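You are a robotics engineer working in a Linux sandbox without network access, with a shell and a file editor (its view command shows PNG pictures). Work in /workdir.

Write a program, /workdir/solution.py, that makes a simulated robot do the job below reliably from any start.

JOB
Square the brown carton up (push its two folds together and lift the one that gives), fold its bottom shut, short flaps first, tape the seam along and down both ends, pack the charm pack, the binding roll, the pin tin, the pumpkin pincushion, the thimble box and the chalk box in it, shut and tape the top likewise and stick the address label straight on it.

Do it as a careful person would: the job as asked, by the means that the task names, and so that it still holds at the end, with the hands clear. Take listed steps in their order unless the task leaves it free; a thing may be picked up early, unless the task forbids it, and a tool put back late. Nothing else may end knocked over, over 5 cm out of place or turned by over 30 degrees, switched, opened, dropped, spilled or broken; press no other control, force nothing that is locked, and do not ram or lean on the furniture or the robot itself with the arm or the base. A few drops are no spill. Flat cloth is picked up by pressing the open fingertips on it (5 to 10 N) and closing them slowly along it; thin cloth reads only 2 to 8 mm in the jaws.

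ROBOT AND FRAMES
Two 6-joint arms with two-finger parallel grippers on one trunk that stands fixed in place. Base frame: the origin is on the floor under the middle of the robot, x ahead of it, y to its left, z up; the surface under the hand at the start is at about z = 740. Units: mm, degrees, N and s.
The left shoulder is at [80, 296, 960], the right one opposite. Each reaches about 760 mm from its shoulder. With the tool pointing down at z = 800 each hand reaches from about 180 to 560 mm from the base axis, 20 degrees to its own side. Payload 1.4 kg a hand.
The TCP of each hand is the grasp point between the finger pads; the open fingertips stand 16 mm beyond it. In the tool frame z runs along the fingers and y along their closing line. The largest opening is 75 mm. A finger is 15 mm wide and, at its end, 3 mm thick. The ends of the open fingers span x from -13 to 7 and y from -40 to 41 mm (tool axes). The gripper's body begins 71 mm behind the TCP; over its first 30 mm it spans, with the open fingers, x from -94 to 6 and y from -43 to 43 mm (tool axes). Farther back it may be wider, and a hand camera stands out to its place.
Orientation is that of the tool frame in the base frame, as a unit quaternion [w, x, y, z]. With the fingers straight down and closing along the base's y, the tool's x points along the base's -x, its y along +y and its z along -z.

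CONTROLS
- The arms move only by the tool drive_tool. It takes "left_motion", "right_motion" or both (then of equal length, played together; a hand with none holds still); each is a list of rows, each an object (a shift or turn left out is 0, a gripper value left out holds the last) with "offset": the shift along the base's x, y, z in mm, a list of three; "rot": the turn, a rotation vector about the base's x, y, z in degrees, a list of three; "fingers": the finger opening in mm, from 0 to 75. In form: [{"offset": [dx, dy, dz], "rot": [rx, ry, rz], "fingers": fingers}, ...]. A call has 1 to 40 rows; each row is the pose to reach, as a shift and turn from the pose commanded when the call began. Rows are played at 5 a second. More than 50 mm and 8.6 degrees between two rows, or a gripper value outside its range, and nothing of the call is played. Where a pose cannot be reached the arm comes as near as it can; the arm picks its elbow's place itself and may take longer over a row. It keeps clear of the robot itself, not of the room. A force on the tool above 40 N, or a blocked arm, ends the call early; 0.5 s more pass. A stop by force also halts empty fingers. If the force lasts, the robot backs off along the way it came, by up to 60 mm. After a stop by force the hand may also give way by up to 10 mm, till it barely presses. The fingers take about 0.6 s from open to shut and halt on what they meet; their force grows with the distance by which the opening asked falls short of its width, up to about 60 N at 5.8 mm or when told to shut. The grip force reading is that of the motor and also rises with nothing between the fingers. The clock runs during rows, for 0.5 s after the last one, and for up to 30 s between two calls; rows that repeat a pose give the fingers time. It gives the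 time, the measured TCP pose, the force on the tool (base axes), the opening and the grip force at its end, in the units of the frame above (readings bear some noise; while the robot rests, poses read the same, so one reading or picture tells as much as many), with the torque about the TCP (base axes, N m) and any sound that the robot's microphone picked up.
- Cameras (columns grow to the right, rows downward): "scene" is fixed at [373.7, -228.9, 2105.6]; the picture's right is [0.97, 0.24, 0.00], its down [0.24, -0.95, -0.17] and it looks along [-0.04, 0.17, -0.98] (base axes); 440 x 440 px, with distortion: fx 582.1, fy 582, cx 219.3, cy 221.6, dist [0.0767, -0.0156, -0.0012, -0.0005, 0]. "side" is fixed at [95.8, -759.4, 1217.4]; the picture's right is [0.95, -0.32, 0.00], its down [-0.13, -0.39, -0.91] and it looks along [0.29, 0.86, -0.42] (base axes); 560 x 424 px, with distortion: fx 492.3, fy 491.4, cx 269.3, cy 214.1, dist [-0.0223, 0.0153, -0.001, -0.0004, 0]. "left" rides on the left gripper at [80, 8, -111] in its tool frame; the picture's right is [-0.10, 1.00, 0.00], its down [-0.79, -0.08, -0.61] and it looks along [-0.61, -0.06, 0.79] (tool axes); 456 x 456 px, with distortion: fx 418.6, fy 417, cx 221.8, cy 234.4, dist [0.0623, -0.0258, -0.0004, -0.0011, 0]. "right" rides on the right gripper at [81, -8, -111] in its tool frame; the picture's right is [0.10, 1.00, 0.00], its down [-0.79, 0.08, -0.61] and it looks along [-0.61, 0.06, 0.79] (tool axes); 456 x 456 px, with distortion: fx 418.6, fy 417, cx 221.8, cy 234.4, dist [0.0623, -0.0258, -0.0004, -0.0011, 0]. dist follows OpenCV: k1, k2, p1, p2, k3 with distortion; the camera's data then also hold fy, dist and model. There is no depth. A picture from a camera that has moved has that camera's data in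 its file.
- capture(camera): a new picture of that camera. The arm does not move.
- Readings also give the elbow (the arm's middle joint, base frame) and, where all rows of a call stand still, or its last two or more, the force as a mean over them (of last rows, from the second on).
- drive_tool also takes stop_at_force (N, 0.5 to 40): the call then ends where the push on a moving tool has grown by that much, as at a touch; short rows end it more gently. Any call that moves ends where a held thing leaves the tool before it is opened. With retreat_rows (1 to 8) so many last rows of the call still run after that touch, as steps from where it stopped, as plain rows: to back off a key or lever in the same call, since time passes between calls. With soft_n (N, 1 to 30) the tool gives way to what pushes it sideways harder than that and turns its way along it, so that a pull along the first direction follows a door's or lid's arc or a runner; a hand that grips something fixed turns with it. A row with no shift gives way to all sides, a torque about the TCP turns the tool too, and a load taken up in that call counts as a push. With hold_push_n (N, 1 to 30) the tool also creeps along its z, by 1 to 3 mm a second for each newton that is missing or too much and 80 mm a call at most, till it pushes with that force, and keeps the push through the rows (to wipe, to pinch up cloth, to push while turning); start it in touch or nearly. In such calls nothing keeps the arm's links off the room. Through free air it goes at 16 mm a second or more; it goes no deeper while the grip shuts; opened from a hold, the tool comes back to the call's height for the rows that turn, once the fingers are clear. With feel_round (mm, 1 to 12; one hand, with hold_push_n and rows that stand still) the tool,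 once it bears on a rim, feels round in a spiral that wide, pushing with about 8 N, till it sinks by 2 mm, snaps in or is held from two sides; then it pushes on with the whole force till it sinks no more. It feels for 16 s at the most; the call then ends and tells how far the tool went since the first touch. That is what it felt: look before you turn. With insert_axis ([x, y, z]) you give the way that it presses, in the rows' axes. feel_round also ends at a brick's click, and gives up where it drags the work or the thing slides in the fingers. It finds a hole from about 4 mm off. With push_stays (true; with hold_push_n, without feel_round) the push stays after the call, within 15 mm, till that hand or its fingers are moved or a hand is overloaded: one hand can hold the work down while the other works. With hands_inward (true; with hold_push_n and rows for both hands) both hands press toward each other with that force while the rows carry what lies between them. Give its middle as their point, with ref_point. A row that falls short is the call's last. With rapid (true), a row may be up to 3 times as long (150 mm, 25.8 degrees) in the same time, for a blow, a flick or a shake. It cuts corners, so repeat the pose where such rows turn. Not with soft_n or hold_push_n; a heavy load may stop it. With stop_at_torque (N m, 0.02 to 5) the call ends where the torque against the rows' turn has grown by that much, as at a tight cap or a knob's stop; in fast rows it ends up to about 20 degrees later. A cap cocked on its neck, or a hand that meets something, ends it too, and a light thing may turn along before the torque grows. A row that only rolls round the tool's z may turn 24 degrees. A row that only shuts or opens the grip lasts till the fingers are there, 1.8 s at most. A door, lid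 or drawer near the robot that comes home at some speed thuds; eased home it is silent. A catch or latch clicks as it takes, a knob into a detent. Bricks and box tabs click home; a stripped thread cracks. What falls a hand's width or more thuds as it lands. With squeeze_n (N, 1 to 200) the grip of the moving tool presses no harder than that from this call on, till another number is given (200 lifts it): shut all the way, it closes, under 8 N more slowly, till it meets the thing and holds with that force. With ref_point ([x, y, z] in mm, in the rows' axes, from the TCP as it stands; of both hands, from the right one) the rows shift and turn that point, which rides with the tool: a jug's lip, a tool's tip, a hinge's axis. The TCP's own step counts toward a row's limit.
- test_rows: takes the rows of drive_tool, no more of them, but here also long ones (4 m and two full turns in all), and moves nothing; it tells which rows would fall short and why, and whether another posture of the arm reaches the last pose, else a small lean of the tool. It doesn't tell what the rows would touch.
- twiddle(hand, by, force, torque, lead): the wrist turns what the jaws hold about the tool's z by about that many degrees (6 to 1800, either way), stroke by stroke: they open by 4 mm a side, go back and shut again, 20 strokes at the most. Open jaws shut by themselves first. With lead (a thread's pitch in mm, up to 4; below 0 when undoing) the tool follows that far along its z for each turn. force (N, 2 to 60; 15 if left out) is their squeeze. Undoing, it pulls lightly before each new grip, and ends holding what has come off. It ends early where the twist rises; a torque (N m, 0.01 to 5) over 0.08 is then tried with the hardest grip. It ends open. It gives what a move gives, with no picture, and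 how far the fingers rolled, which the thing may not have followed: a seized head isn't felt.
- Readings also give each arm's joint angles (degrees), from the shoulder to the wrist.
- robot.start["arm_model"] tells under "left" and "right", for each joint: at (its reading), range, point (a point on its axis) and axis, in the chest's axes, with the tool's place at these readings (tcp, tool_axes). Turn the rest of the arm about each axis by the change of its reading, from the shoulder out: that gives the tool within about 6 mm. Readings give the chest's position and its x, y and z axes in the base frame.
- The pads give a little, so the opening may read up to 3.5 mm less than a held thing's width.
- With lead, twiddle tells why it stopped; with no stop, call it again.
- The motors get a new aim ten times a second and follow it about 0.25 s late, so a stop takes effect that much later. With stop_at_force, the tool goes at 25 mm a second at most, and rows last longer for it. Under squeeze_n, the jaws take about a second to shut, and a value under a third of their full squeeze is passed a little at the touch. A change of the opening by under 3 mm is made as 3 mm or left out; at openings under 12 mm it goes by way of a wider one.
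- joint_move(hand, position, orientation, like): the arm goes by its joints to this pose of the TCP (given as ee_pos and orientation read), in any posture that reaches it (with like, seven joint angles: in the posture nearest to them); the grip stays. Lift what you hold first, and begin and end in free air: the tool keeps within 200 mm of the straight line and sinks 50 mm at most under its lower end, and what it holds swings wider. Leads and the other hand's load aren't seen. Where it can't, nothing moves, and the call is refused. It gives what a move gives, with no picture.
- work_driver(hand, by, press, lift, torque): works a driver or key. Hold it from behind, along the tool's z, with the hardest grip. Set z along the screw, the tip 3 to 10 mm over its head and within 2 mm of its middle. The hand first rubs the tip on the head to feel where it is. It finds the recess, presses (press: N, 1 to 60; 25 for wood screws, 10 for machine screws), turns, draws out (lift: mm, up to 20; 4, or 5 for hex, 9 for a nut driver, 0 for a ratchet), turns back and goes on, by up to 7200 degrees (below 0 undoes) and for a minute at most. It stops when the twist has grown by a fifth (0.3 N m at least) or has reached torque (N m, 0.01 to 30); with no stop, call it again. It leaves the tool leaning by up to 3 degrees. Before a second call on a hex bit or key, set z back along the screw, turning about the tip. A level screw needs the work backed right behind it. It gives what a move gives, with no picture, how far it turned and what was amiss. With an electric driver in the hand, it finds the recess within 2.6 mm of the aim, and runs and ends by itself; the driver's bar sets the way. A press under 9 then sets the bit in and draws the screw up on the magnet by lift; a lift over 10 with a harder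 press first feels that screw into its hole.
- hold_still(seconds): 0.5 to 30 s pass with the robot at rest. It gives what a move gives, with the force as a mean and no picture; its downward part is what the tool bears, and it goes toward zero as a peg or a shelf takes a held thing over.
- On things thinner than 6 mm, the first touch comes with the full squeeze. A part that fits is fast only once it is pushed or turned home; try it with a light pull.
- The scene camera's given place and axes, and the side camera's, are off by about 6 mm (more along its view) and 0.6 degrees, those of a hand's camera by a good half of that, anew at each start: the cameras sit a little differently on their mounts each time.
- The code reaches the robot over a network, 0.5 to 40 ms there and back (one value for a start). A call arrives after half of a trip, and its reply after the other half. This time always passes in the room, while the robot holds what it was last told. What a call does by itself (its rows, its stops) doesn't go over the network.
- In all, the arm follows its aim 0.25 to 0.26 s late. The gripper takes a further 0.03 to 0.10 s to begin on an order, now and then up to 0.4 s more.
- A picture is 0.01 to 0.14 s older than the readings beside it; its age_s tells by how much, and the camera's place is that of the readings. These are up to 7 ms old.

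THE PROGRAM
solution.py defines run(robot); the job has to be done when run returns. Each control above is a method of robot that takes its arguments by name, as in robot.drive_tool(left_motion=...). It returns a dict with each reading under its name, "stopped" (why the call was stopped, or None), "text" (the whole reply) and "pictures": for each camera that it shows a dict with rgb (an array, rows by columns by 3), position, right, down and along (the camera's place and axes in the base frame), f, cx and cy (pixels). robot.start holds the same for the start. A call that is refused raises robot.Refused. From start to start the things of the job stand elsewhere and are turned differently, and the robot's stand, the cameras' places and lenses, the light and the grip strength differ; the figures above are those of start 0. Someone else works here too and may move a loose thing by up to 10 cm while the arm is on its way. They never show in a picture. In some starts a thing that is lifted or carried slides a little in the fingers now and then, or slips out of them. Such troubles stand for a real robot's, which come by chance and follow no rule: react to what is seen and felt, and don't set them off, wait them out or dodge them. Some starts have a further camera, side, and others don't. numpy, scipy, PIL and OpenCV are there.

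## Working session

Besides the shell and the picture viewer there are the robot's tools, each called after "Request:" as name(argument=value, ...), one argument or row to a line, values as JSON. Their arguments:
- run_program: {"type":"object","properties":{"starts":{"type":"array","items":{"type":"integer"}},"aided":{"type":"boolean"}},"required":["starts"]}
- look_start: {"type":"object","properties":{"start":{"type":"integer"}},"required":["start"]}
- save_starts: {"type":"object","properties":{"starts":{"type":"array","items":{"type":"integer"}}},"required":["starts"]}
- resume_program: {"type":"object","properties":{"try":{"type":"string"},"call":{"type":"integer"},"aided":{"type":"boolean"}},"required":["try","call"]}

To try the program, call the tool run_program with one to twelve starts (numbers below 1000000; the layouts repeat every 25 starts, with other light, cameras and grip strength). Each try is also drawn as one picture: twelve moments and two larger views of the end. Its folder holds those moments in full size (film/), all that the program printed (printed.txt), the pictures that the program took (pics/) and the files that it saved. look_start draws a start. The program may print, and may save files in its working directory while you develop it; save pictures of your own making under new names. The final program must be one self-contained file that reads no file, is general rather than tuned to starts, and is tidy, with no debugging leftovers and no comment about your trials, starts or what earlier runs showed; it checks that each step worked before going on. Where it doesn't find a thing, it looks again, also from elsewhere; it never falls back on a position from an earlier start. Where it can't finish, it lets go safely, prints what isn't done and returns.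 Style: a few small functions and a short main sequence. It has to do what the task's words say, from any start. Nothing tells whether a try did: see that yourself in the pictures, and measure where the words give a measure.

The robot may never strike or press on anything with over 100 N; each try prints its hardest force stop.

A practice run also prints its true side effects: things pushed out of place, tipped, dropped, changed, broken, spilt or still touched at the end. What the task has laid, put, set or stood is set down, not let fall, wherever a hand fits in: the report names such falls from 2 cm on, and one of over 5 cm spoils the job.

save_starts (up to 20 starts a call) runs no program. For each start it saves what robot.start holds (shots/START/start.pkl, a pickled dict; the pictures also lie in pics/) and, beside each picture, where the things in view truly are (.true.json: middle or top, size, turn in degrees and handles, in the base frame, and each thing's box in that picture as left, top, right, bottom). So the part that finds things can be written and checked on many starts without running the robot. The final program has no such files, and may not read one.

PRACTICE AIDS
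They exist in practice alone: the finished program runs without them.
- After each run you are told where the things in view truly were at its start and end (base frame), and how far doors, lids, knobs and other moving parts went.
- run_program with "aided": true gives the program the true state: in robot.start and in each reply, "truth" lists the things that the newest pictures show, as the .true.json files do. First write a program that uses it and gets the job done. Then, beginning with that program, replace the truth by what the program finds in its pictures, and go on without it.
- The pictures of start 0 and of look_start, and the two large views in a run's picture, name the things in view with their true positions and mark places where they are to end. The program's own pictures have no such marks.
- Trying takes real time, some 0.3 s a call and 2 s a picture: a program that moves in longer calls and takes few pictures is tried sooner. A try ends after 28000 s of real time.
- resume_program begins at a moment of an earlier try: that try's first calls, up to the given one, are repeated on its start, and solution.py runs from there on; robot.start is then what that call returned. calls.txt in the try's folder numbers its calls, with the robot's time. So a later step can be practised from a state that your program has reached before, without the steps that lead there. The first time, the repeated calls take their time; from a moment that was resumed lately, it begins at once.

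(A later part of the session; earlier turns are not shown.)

View /workdir/v/b.png

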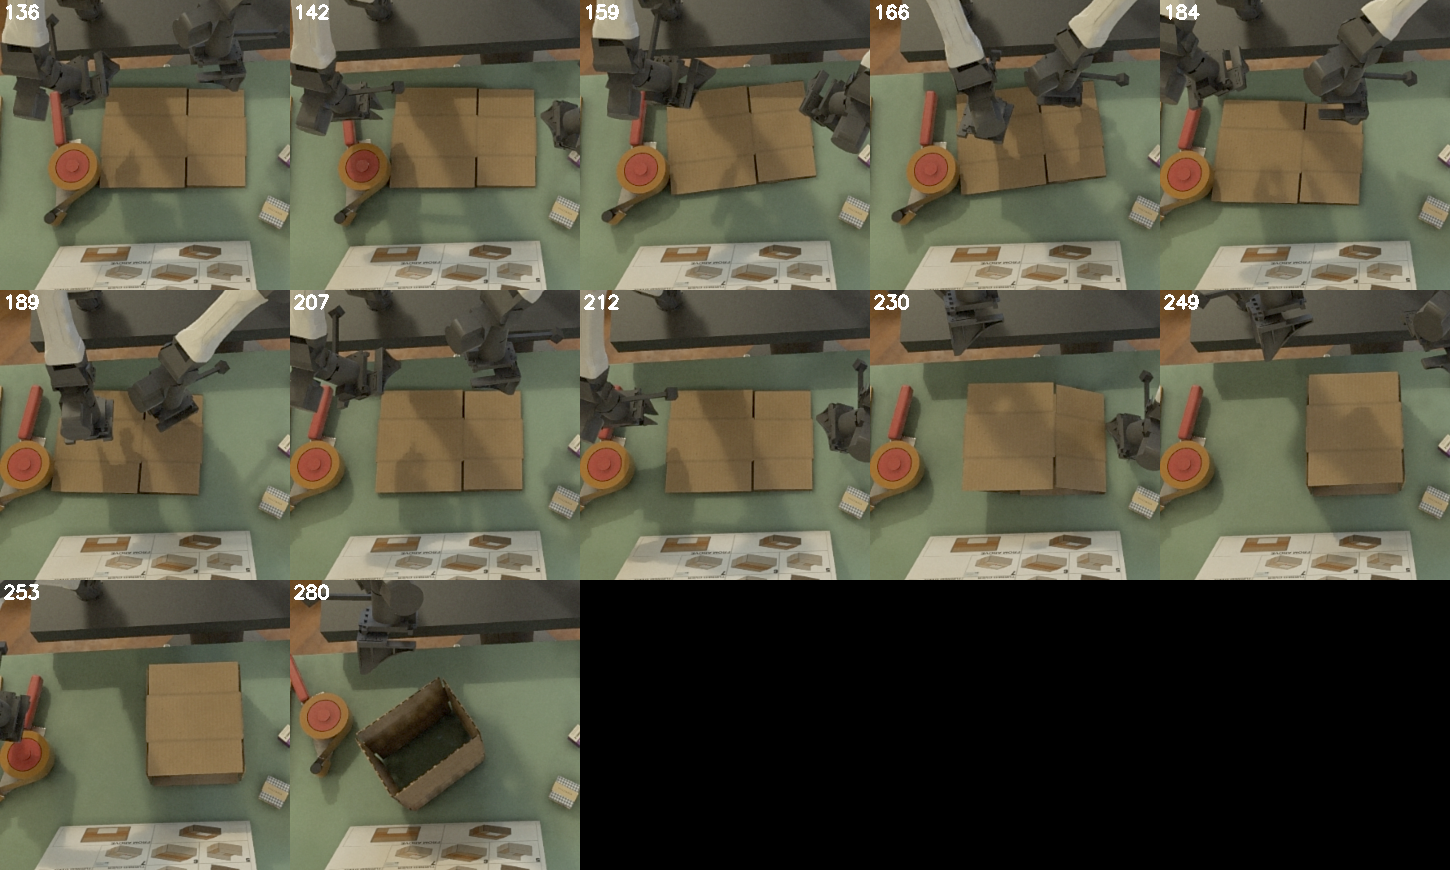

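```bash
cd /workdir && cp /tmp/goods_a.py src/goods.py && exp/go 'steps(g,0,1)' && sed -n 128,200p runs/109_start219/calls.txt | awk '{printf "%s:%s:%s ", $1,$2,substr($4,1,2)}'
```

```text
128:269.5:dr 129:271.3:dr 130:272.3:ho 131:272.3:ca 132:275.3:dr 133:276.3:ho 134:276.3:ca 135:276.4:ca 136:309.1:dr 137:311.4:dr 138:314.2:dr 139:315.9:dr 140:318.7:dr 141:318.7:ca 142:319.8:ho 143:319.8:ca 144:320.8:ho 145:320.8:ca 146:322.5:dr 147:323.9:dr 148:328.0:dr 149:329.1:dr 150:331.3:dr 151:334.1:dr 152:335.7:dr 153:336.7:ho 154:336.7:ca 155:339.1:dr 156:340.1:ho 157:340.1:ca 158:340.1:ca 159:345.0:dr 160:346.7:dr 161:348.2:dr 162:350.0:dr 163:350.0:ca 164:351.1:ho 165:351.1:ca 166:352.1:ho 167:352.1:ca 168:353.8:dr 169:355.1:dr 170:358.3:dr 171:359.4:dr 172:361.8:dr 173:364.6:dr 174:366.6:dr 175:367.6:ho 176:367.6:ca 177:370.0:dr 178:371.0:ho 179:371.0:ca 180:371.1:ca 181:378.0:dr 182:381.4:dr 183:383.1:dr 184:386.6:dr 185:386.6:ca 186:387.7:ho 187:387.7:ca 188:388.7:ho 189:388.7:ca 190:390.7:dr 191:392.4:dr 192:393.7:dr 193:395.4:dr 194:397.2:dr 195:400.9:dr 196:404.5:dr 197:407.8:dr 198:410.1:dr 199:416.8:dr 200:417.8:ho 
```

Request:
run_program(
  starts=[219],
  aided=true,
)

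```text
start 219: the program ran to its end; ended at 246 s after 149 calls; force stops 0; side effects: none; picture: runs/110_start219/film.png
truly, at the start (base frame, mm): brown carton middle [357.0, -50.0, 742.0], turned -94.0 degrees; charm pack middle [248.0, 114.0, 752.0], turned 161.0 degrees; brown carton inside top [312.0, -47.0, 813.0], turned -94.0 degrees; binding roll middle [259.0, 202.0, 759.0], turned 93.0 degrees; pin tin middle [339.0, 117.0, 750.0], turned -2.0 degrees; pumpkin pincushion middle [305.0, 291.0, 756.0], turned 30.0 degrees; thimble box middle [420.0, 145.0, 756.0], turned -44.0 degrees; chalk box middle [404.0, 274.0, 750.0], turned -149.0 degrees; address label middle [560.0, 246.0, 815.0], turned -97.0 degrees; brown carton left bottom flap middle [276.0, -15.0, 748.0], turned to 0.0 degrees (shut 90.0, open 0.0); brown carton front bottom flap middle [271.0, -45.0, 742.0], turned to 0.0 degrees (shut 90.0, open 0.0); brown carton left wall middle [359.0, -20.0, 748.0], turned to 2.0 degrees (shut 90.0, open 0.0); brown carton back bottom flap middle [262.0, -184.0, 751.0], turned to 0.0 degrees (shut 90.0, open 0.0); brown carton back wall middle [348.0, -190.0, 751.0], turned to 178.0 degrees (shut 90.0, open 0.0); brown carton left top flap middle [441.0, -25.0, 748.0], turned to 0.0 degrees (shut 90.0, open 0.0); brown carton front top flap middle [443.0, -55.0, 742.0], turned to 0.0 degrees (shut 90.0, open 0.0)
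truly, at the end (base frame, mm): brown carton middle [391.0, -64.0, 742.0], turned -98.0 degrees; charm pack middle [248.0, 114.0, 752.0], turned 161.0 degrees; brown carton inside top [347.0, -58.0, 813.0], turned -98.0 degrees; binding roll middle [259.0, 202.0, 759.0], turned 93.0 degrees; pin tin middle [339.0, 117.0, 750.0], turned -2.0 degrees; pumpkin pincushion middle [305.0, 291.0, 756.0], turned 30.0 degrees; thimble box middle [420.0, 145.0, 756.0], turned -44.0 degrees; chalk box middle [404.0, 274.0, 750.0], turned -149.0 degrees; address label middle [560.0, 246.0, 815.0], turned -97.0 degrees; brown carton left wall middle [397.0, -21.0, 786.0], turned to 35.3 degrees (shut 90.0, open 0.0); brown carton left bottom flap middle [315.0, -10.0, 786.0], turned to 0.4 degrees (shut 90.0, open 0.0); brown carton front bottom flap middle [305.0, -53.0, 742.0], turned to 0.1 degrees (shut 90.0, open 0.0); brown carton left top flap middle [479.0, -32.0, 786.0], turned to 0.0 degrees (shut 90.0, open 0.0); brown carton front top flap middle [477.0, -76.0, 742.0], turned to 0.0 degrees (shut 90.0, open 0.0); brown carton back bottom flap middle [290.0, -166.0, 827.0], turned to 0.0 degrees (shut 90.0, open 0.0); brown carton back wall middle [376.0, -177.0, 827.0], turned to 144.7 degrees (shut 90.0, open 0.0)
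truly, parts that move: brown carton left bottom flap turns from 90 (shut) to 0 (open) degrees: 0 at the start, 0 to 0.4 on the way, 0.4 at the end; brown carton front bottom flap turns from 90 (shut) to 0 (open) degrees: 0 at the start, 0 to 0.1 on the way, 0.1 at the end; brown carton left wall turns from 90 (shut) to 0 (open) degrees: 2 at the start, 2 to 88.9 on the way, 35.3 at the end; brown carton back bottom flap turns from 90 (shut) to 0 (open) degrees: 0 at the start, 0 to 0 on the way, 0 at the end; brown carton back wall turns from 90 (shut) to 0 (open) degrees: 178 at the start, 91.1 to 178 on the way, 144.7 at the end; brown carton left top flap turns from 90 (shut) to 0 (open) degrees: 0 at the start, 0 to 0 on the way, 0 at the end; brown carton front top flap turns from 90 (shut) to 0 (open) degrees: 0 at the start, 0 to 0 on the way, 0 at the end; brown carton back top flap turns from 90 (shut) to 0 (open) degrees: 0 at the start, 0 to 0 on the way, 0 at the end
```

```bash
cd /workdir && cp final_a.py solution.py; awk '/open_flat/,0' runs/110_start219/log.txt | cut -c1-150
```

```text
STEP 76 open_flat
carton [340. -120.5 -3.6] 0.77 0.39
squaring [30. 0.] 4.4 -30 5.0
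shift gun r [369. -451.] 12.0
gun [375.3 -360.1 7. ] 0.55 0.48
shift gun r [369. -451.] 12.0
#93 took gun carton[357 -50 742] y-94 t0 BW=178 LW=2 RW=2
carton [340.3 -121.7 -3.4] 0.74 0.45
squaring [30. -18.] 4.6 -30 8.9
drag 14.8
still [-0.4 0.8 0.3] 0.72
#119 dragged [5. -1. -6.] [-2. 2. -3.] 
carton [368.3 -139. -7.8] 0.80 0.47
squaring [0. 0.] 0.0 -30 11.4
still [-2.1 -1.7 0.6] 0.72
#139 fold 0 -10 carton[389 -70 742] y-98 t0
#140 fold 0 -6 
#141 fold 12 -8 
#142 fold 45 -7 
#143 fold 90 -1 
#144 fold 50 -1 
#149 track [371. -120. 786.] yaw -8 err [-12.7 0.5 0.9] 0.5 skew -52 flaps [0. 0. 0. 0.] ['0.65', '0.61'] carton[391 -64 742] y-98 t0 BW=144 LW=35
END 149
```

```bash
cd /workdir; ls; wc -l src/*.py; cmp solution.py final_a.py && echo same; cat mk
```

```text
__pycache__
ba0.py
ba1.py
ca1.py
ca2.py
ca3.py
cam.py
crop
dry.py
dry_all.txt
dry_extra.py
ed.py
ends.py
exp
feas.py
final_a.py
folds.py
grid.py
it0.py
lay.py
lay2.py
lg
m1.py
mk
mock.py
mont.py
off.py
p1.py
p2.py
p3.py
p4.py
pics
pl1.py
pl2.py
pl3.py
pl4.py
pl5.py
pl6.py
pl7.py
px
runs
scan.py
shots
show
sm
solution.py
src
src_old
st
start0
syn.py
tone.py
tr.py
tryat.py
v
   347 src/base.py
   497 src/carton.py
    68 src/dev.py
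    52 src/dev0.py
   394 src/goods.py
    79 src/main.py
   209 src/plan.py
   267 src/sight.py
   159 src/tape.py
   272 src/things.py
  2344 total
same
#!/usr/bin/env python3
# mk files... [@run:call]   (dev build);  mk final
import sys,pickle,base64,glob,os,py_compile,re
os.chdir('/workdir')
fs=[a for a in sys.argv[1:] if a[0]!='@' and a!='final']
core=[f'src/{n}.py' for n in 'base plan sight things carton tape goods main'.split() if os.path.exists(f'src/{n}.py')]
if 'final' in sys.argv:
    s=''.join(l for f in core for l in open(f) if not re.match(r'\s*(log|state|side)\(',l))
else: s=''.join(open(f).read() for f in core+['src/dev.py']+fs)
for a in sys.argv[1:]:
    if a[0]=='@':
        r,c,*k=a[1:].split(':'); d=glob.glob(f'runs/{r}*')[0] if '_' not in r else f'runs/{r.replace("_","_start")}'; f=open(d+'/states.bin','rb'); S={}
        try:
            while 1: n,b=pickle.load(f); S[n]=b
        except EOFError: pass
        s+='\nRESUME = (%s, %r)\n'%(c,base64.b64encode(S[int((k or [c])[0])])); print(d)
open('solution.py','w').write(s); py_compile.compile('solution.py',doraise=True)
```

```bash
cd /workdir; cat src/main.py; grep -n "homes" src/*.py
```

```text
# ---------------------------------------------------------------- the job

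TRIES = 5


def free_hand(g, hand):
    """Takes a hand off the work, and lays down what it carries or looks for what it has lost."""
    arm, carried = g.arms[hand], g.arms[hand].carried
    arm.point = FINGERTIPS
    if carried and holds(arm, *carried):
        g.move(speed=80, **{hand: arm.goal + max(30, TABLE + 240 - arm.goal.p[2]) * Z})
        return put(g, hand, g.frames[carried[0]])
    if carried:
        name, fallen = carried[0], arm.goal * carried[1].inv()
        note(g, name, placed((*fallen.p[:2], heading(fallen.R[:, 0]))))
        g.frames[name] = g.frames[name] if packed(g, name) else None
    let_go(g, hand, min(75, arm.width + 20))
    g.move(speed=80, **{hand: [arm.goal * Pose(-45 * Z), arm.goal * Pose(-45 * Z) + 40 * Z]})
    park(g, hand)


def recover(g):
    """Frees both hands after some trouble, and looks where things are now."""
        g.move(left=g.left.pose, right=g.right.pose)
    for hand in ("left", "right", "left"):
            if g.arms[hand].goal.gap(PARK[hand])[0] > 20 or g.arms[hand].carried:
                free_hand(g, hand)
        if g.carton:
            track(g, g.carton, *g.doubts, trust=0)


def attempt(g, step, *details):
    """Tries a step a few times; tells whether it has worked."""
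    for _ in range(TRIES):
        try:
            log("STEP", DEV.n, step.__name__, *details)
            step(g, *details)
            return True
        except Exception as trouble:
            log("TROUBLE", trouble, "" if isinstance(trouble, Failed) else __import__("traceback").format_exc()[-400:])
            print("Trouble:", trouble)
            recover(g)
    return False


def tidy_up(g):
    """Puts the tape gun back where it was found, as nearly as the carton lets it, and the hands out of the way."""
    home = g.homes.get("gun")
    if home and np.any(locate(g, "gun").gap(home) > vec(30, 15)):
        places = [home + (x, y, 0) for x, y in itertools.product((-18, 0, 18), repeat=2)]
        shift(g, "gun", [max(places, key=lambda place: min(8, apart(bulk("gun", place), g.things["carton"])) - place.gap(home)[0] / 4)])
        check(np.all(locate(g, "gun").gap(home) < vec(38, 20)), "the gun is not back in its place")
    park(g)


SHUTTING = [(fold_short_flap, LEFT), (fold_short_flap, RIGHT), (fold_long_flap, FAR), (fold_long_flap, NEAR)]
JOB = {"find the things": [(get_ready,)],
       "square the carton up": [(open_flat,), (square_up,)],
       "fold the bottom shut": [(turn_gun,), (stand_up,), *SHUTTING],
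       "tape the bottom": [(tape,)],
       "turn the carton over": [(lay_down,), (stand_up,)],
       **{f"pack the {name}": [(pack, name)] for name in STOWAGE},
       "fold the top shut": SHUTTING,
       "tape the top": [(tape,)],
       "stick the label on": [(stick_label,)]}


def run(robot):
    g, to_do = Rig(robot), list(JOB)
    while to_do and all(attempt(g, *step) for step in JOB[to_do[0]]):
        to_do.pop(0)
    if not attempt(g, tidy_up):
        to_do.append("put the tape gun back")
    print("Not done: " + "; ".join(to_do) if to_do else "The job is done.")
src/base.py:256:        self.homes = {}  # and where it was first picked up
src/carton.py:258:        if rating < 5 and "gun" not in g.homes and move_gun_aside(g, flat):
src/goods.py:135:        g.homes.setdefault(name, g.frames[name])
src/main.py:53:    home = g.homes.get("gun")
src/things.py:168:    if name in g.homes and finds[0][0] < 0.4:
```

```bash
cd /workdir; sed -n 1,330p src/carton.py
```

```text
# ---------------------------------------------------------------- the carton

FAR, LEFT, NEAR, RIGHT = range(4)  # its walls and flaps; far and near are the long ones


@dataclasses.dataclass
class Carton:
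    """The opened carton. Its rim frame lies in the end that is worked on: z out of it, x through the far wall."""
    rim: Pose
    skew: float = 0  # degrees out of square
    flaps: tuple = (0, 0, 0, 0)  # how far those at the rim are folded in
    foot: float = 0  # and those at the other end

    def but(self, **changes):
        return dataclasses.replace(self, **changes)

    def folded(self, angles):
        return self.but(flaps=[angles.get(k, angle) for k, angle in enumerate(self.flaps)])

    @property
    def height(self):
        return 104 + 68 * cos(self.foot)

    @property
    def stands(self):
        return self.rim.R[2, 2] > 0.9

    def hinge(self, k):
        """The frame on a flap's crease, with x outward."""
        s = 1 if k < 2 else -1
        if k % 2:
            return self.rim * upright((0, 102 * s, -4), 90 * k + self.skew)
        return self.rim * upright(72 * s * vec(cos(self.skew), sin(self.skew), 0), 90 * k)

    def flap(self, k, angle):
        return self.hinge(k) * Pose(R=rotmat(-angle * Y))

    def blocks(self):
        blocks = []
        for k, angle in enumerate(self.flaps):
            hinge, wide, deep = self.hinge(k), (200, 140)[k % 2], (102, 94)[k % 2]
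            blocks += [Block(hinge * Pose(-deep / 2 * Z), (4, wide + 4, deep)),
                       Block(hinge * Pose(R=rotmat(-angle * Y)) * Pose(35 * Z), (4, wide - 2, 70)),
                       Block(hinge * Pose(-deep * Z, rotmat(self.foot * Y)) * Pose(-35 * Z), (4, wide - 2, 70))]
        return blocks

    def changed(self, numbers):
        """The carton shifted and turned on the table, skewed, and with its flaps folded further."""
        x, y, yaw, skew, *folds = numbers
        middle = self.rim * (-51 * Z)
        sink = 72 * (cos(self.skew + skew) - cos(self.skew)) * self.rim.R[2, 0]
        rim = upright(middle + (x, y, sink), yaw) * (self.rim + -middle)
        return self.but(rim=rim, skew=self.skew + skew, flaps=np.add(self.flaps, folds).clip(-8, 95))

    def leaning(self, turn, lean):
        """Tool axes that lean from upright toward a heading in the rim frame."""
        return self.rim.R @ rotmat(turn * Z) @ rotmat(-lean * Y) @ DOWN


def believe(g, carton, *doubts):
    g.carton, g.doubts, g.things["carton"] = carton, doubts, carton.blocks()
    return carton


def track(g, *guesses, hands=SIDE, skew=4, bent=(), trust=0.03):
    """Fits each guess at the carton to new pictures, with the flaps that may be bent; gives the best, with some trust in the first."""
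    believe(g, *guesses)
    views = []
    for turn, wide, least in ((0, 40, 0.38), (45, 80, 0.3), (-45, 60, 0.25)):
        views += look(g, np.mean(solids(g.things["carton"]), (0, 1)), hands, turn, 450)
        hidden, fits = solids(g.blocks("carton")), []
        for carton in guesses:
            for spread, grain in (((wide, wide, wide / 3, skew, 0, 0, 0, 0), 3), ((5, 5, 3, skew / 2, *10 * np.isin(range(4), bent)), 0.8)):
                numbers, contrast = fit(views, card, lambda n: solids(carton.changed(n).blocks()), np.zeros(8), spread, hidden, grain)
                carton = carton.changed(numbers)
            fits.append((contrast - trust * len(fits), carton))
        contrast, carton = max(fits, key=lambda pair: pair[0])
        state(g, "track %s skew %.0f flaps %s %s" % (DEV.off(carton), carton.skew, np.round(carton.flaps), ["%.2f" % f[0] for f in fits]))
        if contrast > least:
            return believe(g, carton)
    raise Failed("the carton is not to be seen")


def tube(flat, angle):
    """The carton that lies where the flat one did, with its short walls raised by an angle."""
    return Carton(flat * Pose((-51, 70 - 72 * cos(angle), 2 + 72 * sin(angle)), rotmat(-90 * Y)), angle - 90)


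def work_spot(g):
    """The place on the table where both hands can best work on the carton, with its seam toward the left shoulder."""
    fixed = clearance(g, g.blocks("carton", "gun", *GOODS), brink=44)
    handy = 3 * np.minimum(fixed, 138) + 1.5 * np.minimum(clearance(g, g.things["gun"], brink=200), 135) - away((446, -190))
    place = GRID.reshape(-1, 3)[handy.argmax()]
    return upright(place, heading(shoulder("left") - place) - 94)


def work_space(g):
    """The room that the carton takes as it is stood up and turned over."""
    return [Block(g.spot * Pose(40 * Z), (220, 235, 80))]


# ---------------------------------------------------------------- squaring up

def at_folds(flat, x, lift=0, height=7):
    """The hands at the two folds of the flat carton, the right one on its arc as that fold rises by an angle."""
    left = tip(vec(x, 173, 3.5), rotmat(-39 * X) @ DOWN)
    radius = np.interp(lift, (30, 60), (140, 132))
    right = tip(vec(x, -36 - radius * cos(lift), height + 1.5 + radius * sin(lift)), axes(vec(0, 0.15, -1), Y))
    return dict(left=flat * left, right=flat * right)


def astride(flat, angle):
    """The right hand with its fingers 50 mm apart, one on either side of the raised fold."""
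    lean = min(30, 87 - angle / 2)
    slope = min(90 - angle, lean)
    fold = vec(0, -30 - 144 * cos(angle), 5 + 144 * sin(angle))
    beside = 25 * vec(0, cos(lean) + 2 * sin(lean) * sin(slope) / cos(slope), -sin(lean))
    return flat * tip(fold + beside, rotmat(lean * X) @ rotmat(-28 * Y) @ DOWN)


def swept(flat, there):
    """The room that the flat carton takes as it slides to another place, is folded over to the left there and is tipped up."""
    slide = [block for share in (1, 0.6, 0.3) for block in bulk("carton", flat.toward(there, share)) if there is not flat]
    folding = Block(there * Pose(172 * Y, rotmat(27 * X)) * Pose((0, 70, 40)), (242, 140, 80))
    tipping = Block(there * Pose((121, 75, 0), rotmat(-40 * Y)) * Pose((72, 0, 10)), (150, 214, 20))
    return [*slide, folding, tipping]


def plan_squaring(g, flat, reluctance):
    """Where the flat carton is to lie, given a reluctance to move it, where along its folds the hands are to push, and a rating."""
    fixed = g.blocks("carton", *GOODS)
    crowding = min(0, apart(g.things["carton"], fixed) - 8)

    def slack(there, x):
        yield ((there * (70 * Y))[0] - 335) / 5
        yield 50 * on_table(g, there * vec((-60, -170, 0), (-60, 185, 0))) - 30
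        for lift in (0, 90):
            for hand, pose in at_folds(there, x, lift).items():
                yield room(g.arms[hand], pose + there.R @ (0, 8 * SIDE[hand], 2), 10, fixed)
        *slide, folding, _ = swept(flat, there)
        yield from (apart([block], fixed) - crowding for block in slide)
        yield apart(g.things["label"], [folding]) + 5

    def rate(option):
        cost, there, x = option
        yield 12 - cost / 50
        yield from (spare * (2.5 if there is flat else 1) for spare in slack(there, x))
        blocks = swept(flat, there)
        yield 12 - cost / 50 - len(in_way(g, blocks)) - np.interp(apart(blocks[-1:], fixed), (-40, -10, 5), (14, 6, 0))
        if there is not flat:
            yield sliding(g, flat, there, fixed)[1]

    places = [placed(numbers) for numbers in itertools.product(range(340, 521, 15), range(-330, -59, 10), range(-8, 21, 4))]
    moves = [(0, flat)] + [(reluctance + np.dot(flat.gap(there), (0.4, 1.5)), there) for there in places]
    options = sorted(((cost + abs(x), there, x) for cost, there in moves for x in (0, -30)), key=lambda option: option[0])
    (_, there, x), rating = best(options, rate)
    log("squaring", np.round(there.p - flat.p)[:2], there.gap(flat)[1], x, rating)
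    return there, x, rating


def still_there(g, flat):
    """Makes sure, with the hands over it, that the flat carton has not been moved."""
    views, hidden = [View(g, name) for name in ("scene", *SIDE)], solids(g.blocks("carton"))
    moved, contrast = fit(views, card, lambda n: flat * (FLAT(n) - TABLE * Z), np.zeros(3), (15, 15, 5), hidden, 1.5)
    log("still", moved, "%.2f" % contrast)
    check(norm(moved) < 14 and contrast > 0.12, "the carton has been moved")


def pull(way):
    """The push of fingertips that slide the flat carton along a way."""
    return 8 * (0.45 * unit(way[-2].p - way[-3].p) - Z)


def sliding(g, flat, there, blocks):
    """The way of each hand as they slide the flat carton to another place, and how well the two keep clear."""
    def rate(arm, others, option):
        number, way = option
        yield 15 - number / 12
        for pose, other in zip(way, others):
            yield room(arm, pose, 50, blocks, g.things["carton"], other)
        yield off_body(arm, arm.command(way[-2], pull(way))) + 2

    ways, worst, others = {}, np.inf, [None] * 8
    for hand, s in SIDE.items():
        tracks = [[flat.toward(there, share) * vec(x, s * y, 11 - s) for share in np.linspace(0, 1, 6)]
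                  for y in (110, 70) for x in (-30, -70, 20)]
        options = [[tip(p, attitudes(hand, p, [lean], [turn], [turn])[0]) for p in (track[0] + 40 * Z, *track, track[-1] + 40 * Z)]
                   for lean in (15, 25, 0, 35, 45) for turn in (0, 30, -30) for track in tracks]
        (_, ways[hand]), rating = best(enumerate(options), functools.partial(rate, g.arms[hand], others))
        worst, others = min(worst, rating), [arm_balls(g.arms[hand], pose, 50) for pose in ways[hand]]
    return ways, worst


def drag(g, flat, there):
    """Slides the flat carton along the table under the open fingertips of both hands."""
    ways, rating = sliding(g, flat, there, g.blocks("carton"))
    log("drag", rating)
    check(rating > -3, "the hands have no room to slide the carton")
    for hand, way in ways.items():
        travel(g, hand, way[0], 50)
    still_there(g, flat)
    g.move(speed=80, **{hand: way[1] for hand, way in ways.items()})
    g.move(push=dict.fromkeys(SIDE, -8 * Z), **{hand: way[1] for hand, way in ways.items()})
    g.move(speed=40, push={hand: pull(way) for hand, way in ways.items()}, **{hand: way[1:-1] for hand, way in ways.items()})
    harder = {hand: arm.push + 0.2 * arm.lag.clip(-20, 20) * (X + Y) for hand, arm in g.arms.items()}
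    g.move(push=harder, left=g.left.goal, right=g.right.goal)
    state(g, "dragged %s %s" % (np.round(g.left.lag), np.round(g.right.lag)))
    g.move(speed=80, **{hand: [g.arms[hand].pose, way[-1]] for hand, way in ways.items()})
    g.left.idle = g.right.idle = True


def raise_fold(g, flat, x, height):
    """Pushes the two folds together and lifts the right one; tells whether it gives, and then the left hand stays at its fold."""
    across, start = flat.R[:, 1], at_folds(flat, x, 0, height)

    def squeeze(force, *angles):
        g.move(speed=45, push=dict(left=-force * across - (4 + force / 12) * Z, right=force * across),
               left=start["left"], right=[at_folds(flat, x, angle, height)["right"] for angle in angles])
        state(g, "fold %d %.0f" % (angles[-1], g.right.lag @ across))
        return -32 < g.right.lag @ across < 12

    for hand, s in SIDE.items():
        travel(g, hand, start[hand] + 8 * s * across + 70 * Z, 20 * (hand == "right"))
    still_there(g, flat)
    g.move(speed=80, **{hand: start[hand] + 8 * s * across + 8 * Z for hand, s in SIDE.items()})
    push = dict(left=-2 * Z, right=g.right.lag * Z / g.right.give(Z))
    g.move(speed=30, push=push, **{hand: [start[hand] + 8 * s * across, start[hand]] for hand, s in SIDE.items()})
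    if squeeze(6, 0) and squeeze(18, 0) and squeeze(18, 12):
        if squeeze(6, 20, 30, 45):
            squeeze(2, 60, 75, 90)
            squeeze(0.5, 70, 50)
            g.move(speed=80, right=[g.right.goal + -45 * across, g.right.goal + (60 * Z - 60 * across)])
            return True
        squeeze(6, 30, 12, 0)
    g.move(speed=80, **{hand: [g.arms[hand].pose + 8 * s * across + lift * Z for lift in (15, 70)] for hand, s in SIDE.items()})
    g.left.idle = g.right.idle = True
    return False


def move_gun_aside(g, flat):
    """Lays the gun further from the flat carton's right fold; tells whether there was room for that."""
    gun = whereabouts(g, "gun")
    frames = [upright(gun.p + flat.R @ (0, -far, 0), heading(gun.R[:, 0]) + turn) for far in (90, 70, 50, 35) for turn in (0, -10, 10)]
    with contextlib.suppress(NoRoom):
        shift(g, "gun", [frame for frame in frames if apart(bulk("gun", frame), g.blocks("gun")) > 15])
        return True


def open_flat(g):
    """Opens the flat carton part of the way."""
    heights, reluctance = itertools.cycle((7, 5, 9, 4)), 50
    g.carton = None
    for _ in range(10):
        flat, g.spot = locate(g, "carton"), work_spot(g)
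        there, x, rating = plan_squaring(g, flat, reluctance)
        if rating < 5 and "gun" not in g.homes and move_gun_aside(g, flat):
            continue
        check(rating > -3, "there is no room to square the carton up")
        if make_room(g, swept(flat, there) + work_space(g)):
            continue
        if there is not flat:
            drag(g, flat, there)
            note(g, "carton", there)
            reluctance += 100
        elif raise_fold(g, flat, x, next(heights)):
            return check(track(g, tube(flat, 45), tube(flat, 4), hands=["right"], skew=10).skew > -70, "the carton falls flat again")
    raise Failed("the carton does not open")


def square_up(g):
    """Holds the raised fold so far past upright that the carton springs back to square."""
    carton = g.carton
    flat = carton.rim * tube(Pose(), carton.skew + 90).rim.inv()
    first, across = carton.skew + 90, flat.R[:, 1]
    travel(g, "right", astride(flat, first) * Pose(-50 * Z) + -12 * across, 50)
    g.move(speed=60, right=astride(flat, first) + -12 * across)
    g.play(dict(right=[(astride(flat, angle), 2.5 * across - np.interp(angle, (70, 100), (0, 6)) * Z)
                       for angle in np.linspace(first, 100, 12)]))
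    g.move(push=dict(right=across - 8 * Z), right=astride(flat, 100), left=g.left.goal)
    state(g, "astride", True)
    g.move(left=[g.left.goal + (15 * across + 30 * Z), g.left.goal + (110 * across + 130 * Z)])
    park(g, "left")
    g.move(speed=60, push=dict(right=-4 * Z), right=[astride(flat, angle) for angle in (115, 130, 139)])
    g.wait(12)
    state(g, "over", True)
    g.move(speed=60, right=[astride(flat, 120), astride(flat, 100) + 40 * Z, astride(flat, 90) + 80 * Z])
    check(abs(track(g, tube(flat, 88), skew=10).skew) < 6, "the carton does not stay square")


# ---------------------------------------------------------------- folding the flaps

def pinching(carton, k, along, R):
    """The grasp of a flap, in its own frame, by a hand that has these axes while the flap is upright."""
    return carton.flap(k, 0).inv() * tip(carton.flap(k, 0) * vec(0, along, 46 + carton.flaps[k] / 8), R)


def take_flap(g, hand, k, along, R):
    """Grips a flap, to work on it at its crease; gives the hand's pose for any angle of it."""
    carton, arm = g.carton, g.arms[hand]
    grasp = pinching(carton, k, along, R)
    pose = carton.flap(k, carton.flaps[k]) * grasp
    travel(g, hand, pose * Pose(-45 * Z), 45 - carton.flaps[k] / 5)
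    g.move(speed=80, **{hand: pose})
    g.grip(rows=4, squeeze=35, **{hand: 0})
    check(1 < arm.width < 6, "the flap is not in the fingers")
    arm.point = grasp.inv() * (along * Y)
    return lambda angle: carton.flap(k, angle) * grasp


def leave_flap(g, hand):
    arm = g.arms[hand]
    g.move(**{hand: arm.pose})
    g.grip(**{hand: 28})
    arm.point = FINGERTIPS
    g.move(speed=80, **{hand: arm.goal * Pose(-55 * Z)})


def bring_back(g):
    """Slides the standing carton back to the work spot by a long flap, if it has strayed; gives the carton."""
    carton = g.carton
    there = carton.but(rim=g.spot + carton.height * Z)
    if np.all(carton.rim.gap(there.rim) < vec(24, 8)) or min(carton.flaps[::2]) > 65:
        return carton

    def rate(option):
        hand, k, along, R = option
        for each, out in itertools.product((carton, there), (0, 45)):
            pose = each.flap(k, each.flaps[k]) * pinching(carton, k, along, R) * Pose(-out * Z)
```

```bash
cd /workdir; cat src/base.py
```

```text
"""Squares up a flat carton, shuts and tapes its bottom, packs six goods, shuts and tapes its top and labels it.

The arms and cameras are first calibrated against each other. Every step then looks at the work, picks
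hand poses that keep clear of everything, acts, and checks the outcome. Units: mm, degrees, N and s.
"""
import contextlib
import dataclasses
import functools
import itertools
import math
import re

import cv2
import numpy as np
from scipy.spatial.distance import cdist
from scipy.spatial.transform import Rotation

TABLE = 740.0
X, Y, Z = np.eye(3)
FINGERTIPS = 16 * Z  # in tool axes
SIDE = {"left": 1.0, "right": -1.0}
OTHER = {"left": "right", "right": "left"}
LIMITS = np.array([[-148, 173], [-88, 118], [20, 175], [-88, 88], [2, 178], [-118, 118]], float)
SAG = np.array([0, 0.055, 0.07, 0.3, 0.9, 0])  # degrees for each N m at a joint
PLAY = 0.1  # degrees of slack either way in the first joint
FRICTION = np.array([0.3, 0.7, 0.7, 0.07, 0.03, 0.03])  # N m
STIFFNESS = np.radians([80, 80, 80, 10, 10, 10])  # N m for each degree that a motor trails its aim


class Failed(Exception):
    """A step could not be done."""


class NoRoom(Failed):
    """A thing was left where it is, for want of room."""


def check(condition, trouble):
    if not condition:
        raise Failed(trouble)


# ---------------------------------------------------------------- geometry

def vec(*a):
    return np.array(a, float)


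def norm(v):
    return float(np.linalg.norm(v))


def unit(v):
    return np.asarray(v, float) / norm(v)


def wrap(deg, period=360.0):
    return (deg + period / 2) % period - period / 2


def cos(deg):
    return np.cos(np.radians(deg))


def sin(deg):
    return np.sin(np.radians(deg))


def heading(v):
    return math.degrees(math.atan2(v[1], v[0]))


def rotmat(v):
    return cv2.Rodrigues(np.radians(np.asarray(v, float)))[0]


def rotvec(R):
    return np.degrees(Rotation.from_matrix(R).as_rotvec())


class Pose:
    """A place and an orientation; pose * pose chains them and pose * points moves points."""

    def __init__(self, p=(0, 0, 0), R=None):
        self.p = np.array(p, float)
        self.R = np.eye(3) if R is None else R

    def __mul__(self, other):
        if isinstance(other, Pose):
            return Pose(self.p + self.R @ other.p, self.R @ other.R)
        return np.asarray(other, float) @ self.R.T + self.p

    def __add__(self, shift):
        return Pose(self.p + shift, self.R)

    def inv(self):
        return Pose(-self.R.T @ self.p, self.R.T)

    def toward(self, other, share):
        return Pose(self.p + share * (other.p - self.p), rotmat(share * rotvec(other.R @ self.R.T)) @ self.R)

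    def gap(self, other):
        """Millimetres and degrees to another pose."""
        return norm(other.p - self.p), norm(rotvec(other.R @ self.R.T))


def axes(along, camera_side):
    """Tool axes with the fingers along one direction and the camera toward another."""
    z = unit(along)
    x = unit(camera_side - z * np.dot(camera_side, z))
    return np.column_stack([x, np.cross(z, x), z])


DOWN = axes(-Z, -X)


# ---------------------------------------------------------------- arm model

def shoulder(hand):
    return vec(60, 300 * SIDE[hand], 960)


def joints(hand, pose):
    """Joint angles for a pose, and by how many degrees they keep inside their ranges."""
    s, R = SIDE[hand], pose.R
    w = pose.p - 166.3 * R[:, 2] - 44.0 * R[:, 0] - shoulder(hand)
    az = math.atan2(w[1], w[0])
    c, n = math.cos(az), math.sin(az)
    A = np.array([[c, n, 0], [-n, c, 0], [0, 0, 1]]) @ R
    yaw = math.asin(max(-1.0, min(1.0, A[1, 2])))
    pitch = math.atan2(-A[2, 2], A[0, 2])
    roll = math.atan2(A[1, 0], A[1, 1])
    r = math.hypot(w[0], w[1]) - 20 - 74 * math.cos(pitch)
    h = w[2] + 74 * math.sin(pitch)
    reach = math.hypot(r, h)
    d = min(max(reach, 20.0), 516.0)
    lift = math.atan2(r, h) - math.acos((264 ** 2 + d * d - 252.24 ** 2) / (528 * d))
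    elbow = math.pi - math.acos((264 ** 2 + 252.24 ** 2 - d * d) / (528 * 252.24)) + 0.24017
    q = np.degrees([-s * az, lift, elbow, pitch + math.pi / 2 - lift - elbow,
                    math.pi / 2 + s * yaw, -s * roll])
    return q, min((q - LIMITS[:, 0]).min(), (LIMITS[:, 1] - q).min(), 515 - reach)


def forward(hand, q):
    """The tool's pose at these joint angles, and each joint's point and axis."""
    s = SIDE[hand]
    links = ((shoulder(hand), -s * Z, q[0]), (20 * X, Y, q[1]), (264 * Z, Y, q[2] - 90),
             (vec(245, 0, 60), Y, q[3]), (74 * X, s * Z, q[4] - 90), (0 * X, -s * X, q[5]))
    p, R, points, hinges = np.zeros(3), np.eye(3), [], []
    for shift, axis, angle in links:
        p = p + R @ shift
        points.append(p)
        hinges.append(R @ axis)
        R = R @ rotmat(axis * angle)
    tool = Pose(p + R @ vec(166.3, 0, -44), R @ np.column_stack([-Z, Y, X]))
    return tool, np.array(points), np.array(hinges)


def sag(hand, q):
    """How far each joint gives under the arm's own weight."""
    tool, P, A = forward(hand, q)
    centres = np.array([(P[1] + P[2]) / 2, (P[2] + P[3]) / 2, P[4], P[4] + 20 * tool.R[:, 2], P[4] + 80 * tool.R[:, 2]])
    weights = vec(1.3, 0.9, 0.45, 0.35, 0.6) * 9.81e-3
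    moments = np.array([weights[max(j - 1, 0):] @ (centres[max(j - 1, 0):] - P[j]) for j in range(6)])
    return SAG * (moments[:, 0] * A[:, 1] - moments[:, 1] * A[:, 0])


def subdivide(hands, a, b):
    """Even steps between two sets of joint angles, each short enough for one row."""
    count, haste = 0.5, 2
    while haste > 1:
        count = math.ceil(count * haste)
        steps = np.linspace(a, b, count + 1)
        ways = [[forward(hand, q[k])[0] for q in steps] for k, hand in enumerate(hands)]
        haste = np.max([p.gap(q) / vec(44, 7.6) for way in ways for p, q in zip(way, way[1:])])
    return steps[1:]


class Arm:
    """One arm, with the errors between what its motors read and where it truly is."""

    def __init__(self, name):
        self.name = name
        self.motors = np.zeros(6)
        self.errors = np.zeros(15)  # joint offsets, base shift, camera shift, camera turn
        self.push = np.zeros(3)  # the force that the tool is to exert
        self.point = FINGERTIPS  # where on the tool it does so
        self.carried = None  # the name of what it carries, and the grasp
        self.load = (0.0, np.zeros(3))  # the weight carried, and where on the tool
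        self.held = np.zeros((0, 4))  # balls that fill what is carried, in tool axes
        self.idle = True  # whether it may be sent out of the other arm's way
        self.astray = False  # whether a stop has left its aim known only roughly

    def true(self, q):
        return forward(self.name, q + self.errors[:6] + sag(self.name, q))[0] + self.errors[6:9]

    def angles(self, pose):
        q = joints(self.name, pose + -self.errors[6:9])[0] - self.errors[:6]
        return q - sag(self.name, q)

    def command(self, pose, push):
        """The motor angles to aim at for the soft arm to stand at a pose while it pushes, short of aiming into the robot's body."""
        q = self.angles(pose)
        tool, P, A = forward(self.name, q)
        moments = np.cross(tool * self.point - P, push) + np.cross(tool * self.load[1] - P, Z * self.load[0])
        torques = (moments * A).sum(1) / 1000
        for share in (1, 0.9, 0.8, 0.7, 0.6, 0.5):
            aim = np.clip(q + share * (torques / STIFFNESS + torques * SAG), *LIMITS.T)
            if not push.any() or off_body(self, aim) > -2:
                break
        return aim

    def give(self, way):
        """The millimetres that the working point yields to a newton in a direction."""
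        tool, P, A = forward(self.name, self.angles(self.goal))
        return (np.cross(A, tool * self.point - P) @ way) ** 2 @ np.radians(1 / STIFFNESS) / 1000

    @property
    def lag(self):
        return self.goal * self.point - self.pose * self.point

    def margin(self, pose):
        q, room = joints(self.name, pose + -self.errors[6:9])
        q = q - self.errors[:6]
        return min(room, (q - LIMITS[:, 0]).min(), (LIMITS[:, 1] - q).min(), (q[2] - 35) / 2)

    def update(self, reply):
        w, x, y, z = reply[self.name + "_orientation"]
        self.read = Pose(reply[self.name + "_ee_pos"], Rotation.from_quat([x, y, z, w]).as_matrix())
        q = joints(self.name, self.read)[0]
        self.motors = vec(np.clip(self.motors[0], q[0] - PLAY, q[0] + PLAY), *q[1:])
        self.width = reply[self.name + "_gripper_width"]

    @property
    def q(self):
        """The joint angles, less what the joints give under the tool's push."""
        torques = STIFFNESS * (joints(self.name, self.aim)[0] - self.motors)
        return self.motors - SAG * (torques - np.clip(torques, -FRICTION, FRICTION))

    @property
    def pose(self):
        return self.true(self.q)


class Rig:
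    """The robot, driven in true poses."""

    def __init__(self, robot):
        self.robot = robot
        self.left, self.right = Arm("left"), Arm("right")
        self.arms = {"left": self.left, "right": self.right}
        self.errors = np.zeros(6)  # shift and turn of the scene camera
        self.greens = {}  # the table's tints in each camera
        self.things = {}  # the blocks that each known thing fills
        self.frames = {}  # where each was last seen
        self.homes = {}  # and where it was first picked up
        self.carton = None
        self.doubts = ()  # how else the carton may be
        self.spot = None  # the frame on the table in which the carton is worked on
        self.table = None  # a map of the table
        self.note(robot.start)
        for arm in self.arms.values():
            arm.aim = arm.read
            arm.goal = arm.pose

    def blocks(self, *but):
        return [b for name, blocks in self.things.items() if name not in but for b in blocks]

    def note(self, reply):
        self.reply = reply
        for arm in self.arms.values():
            arm.update(reply)

    def play(self, tracks, fingers=None, **options):
        """Plays a list of (pose, push) for each hand, easing in and out."""
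        arms = [self.arms[name] for name in tracks]
        stations = [[joints(arm.name, arm.aim)[0]] + [arm.command(*row) for row in tracks[arm.name]] for arm in arms]
        stations = np.array(stations).swapaxes(0, 1)
        for arm in arms:
            arm.idle = False
        steps = [stations[0]] + [q for a, b in zip(stations, stations[1:]) for q in subdivide(list(tracks), a, b)]
        for first in range(0, len(steps) - 1, 38):
            q = np.pad(steps[first:first + 39], ((1, 2), (0, 0), (0, 0)), "edge")
            aims = [[forward(name, a)[0] for a in (q[:-2, k] + q[1:-1, k] + q[2:, k]) / 3] for k, name in enumerate(tracks)]
            for arm, poses in zip(arms, aims):
                rows = [{"offset": (a.p - arm.aim.p).tolist(), "rot": rotvec(a.R @ arm.aim.R.T).tolist()} for a in poses]
                if fingers and arm.name in fingers:
                    rows[0]["fingers"] = float(fingers[arm.name])
                options[arm.name + "_motion"] = rows
            self.note(self.robot.drive_tool(**options))
            short = re.search(r"as far as the arm can: rows? (\d+)", self.reply["text"])
            if self.reply["stopped"]:
                self.break_off({arm: arm.read for arm in self.arms.values()})
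            if short:
                self.break_off({arm: [arm.aim, *poses][int(short[1]) - 1] for arm, poses in zip(arms, aims)})
            for arm, poses in zip(arms, aims):
                arm.aim, (arm.goal, arm.push) = poses[-1], tracks[arm.name][-1]

    def break_off(self, aims):
        """Notes where a call that ended early has left the arms aimed."""
        for arm, aim in aims.items():
            arm.aim, arm.astray = aim, True
            arm.goal, arm.push = arm.pose, np.zeros(3)
        raise Failed("an arm was stopped")

    def settle(self, arm):
        """Tells an arm in free air its aim outright, so that rows count from a known pose again."""
        x, y, z, w = Rotation.from_matrix(arm.aim.R).as_quat()
        with contextlib.suppress(self.robot.Refused):
            self.note(self.robot.joint_move(hand=arm.name, position=arm.aim.p.tolist(), orientation=[w, x, y, z]))
            arm.astray = False

    def move(self, speed=150, spin=36, fingers=None, push=None, rest=0, **goals):
        """Moves the hands in straight lines through their waypoints, in step; a new push builds up on the first leg."""
        ways = {name: goals.pop(name) for name in SIDE if name in goals}
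        ways = {name: [self.arms[name].goal] + (w if isinstance(w, list) else [w]) for name, w in ways.items()}
        pushes = {name: (self.arms[name].push, (push or {}).get(name, np.zeros(3))) for name in ways}
        tracks = {name: [] for name in ways}
        for k in range(1, max(map(len, ways.values()))):
            legs = {name: (w[min(k - 1, len(w) - 1)], w[min(k, len(w) - 1)]) for name, w in ways.items()}
            far, angle = np.max([a.gap(b) for a, b in legs.values()], axis=0)
            change = max(norm(b - a) for a, b in pushes.values()) if k == 1 else 0
            rows = max(1, math.ceil(5 * max(far / speed, angle / spin) + change / 4 - 0.01))
            for name, (a, b) in legs.items():
                old, new = pushes[name]
                tracks[name] += [(a.toward(b, s), new if k > 1 else old + s * (new - old)) for s in np.arange(1, rows + 1) / rows]
        self.play({name: t + t[-1:] * rest for name, t in tracks.items()}, fingers, **goals)

    def lead(self, hand, poses, ways=None, near=4):
        """Leads a hand through poses against a spring, pushing each way as hard as it takes."""
        arm = self.arms[hand]
        force = norm(arm.push)
        for pose, way in zip(poses, ways or itertools.repeat(-Z)):
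            for _ in range(6):
                self.move(speed=60, push={hand: force * way}, **{hand: pose})
                lag = arm.lag @ way
                force = np.clip(force + 1.5 * lag / (arm.give(way) + 0.3), 0, 14)
                if abs(lag) < near:
                    break
            check(lag < 14, "something is in a hand's way")

    def wait(self, seconds):
        self.note(self.robot.hold_still(seconds=seconds))

    def grip(self, rows=2, squeeze=None, **widths):
        options = {} if squeeze is None else {"squeeze_n": squeeze}
        self.play({name: [(self.arms[name].goal, self.arms[name].push)] * rows for name in widths}, widths, **options)
```

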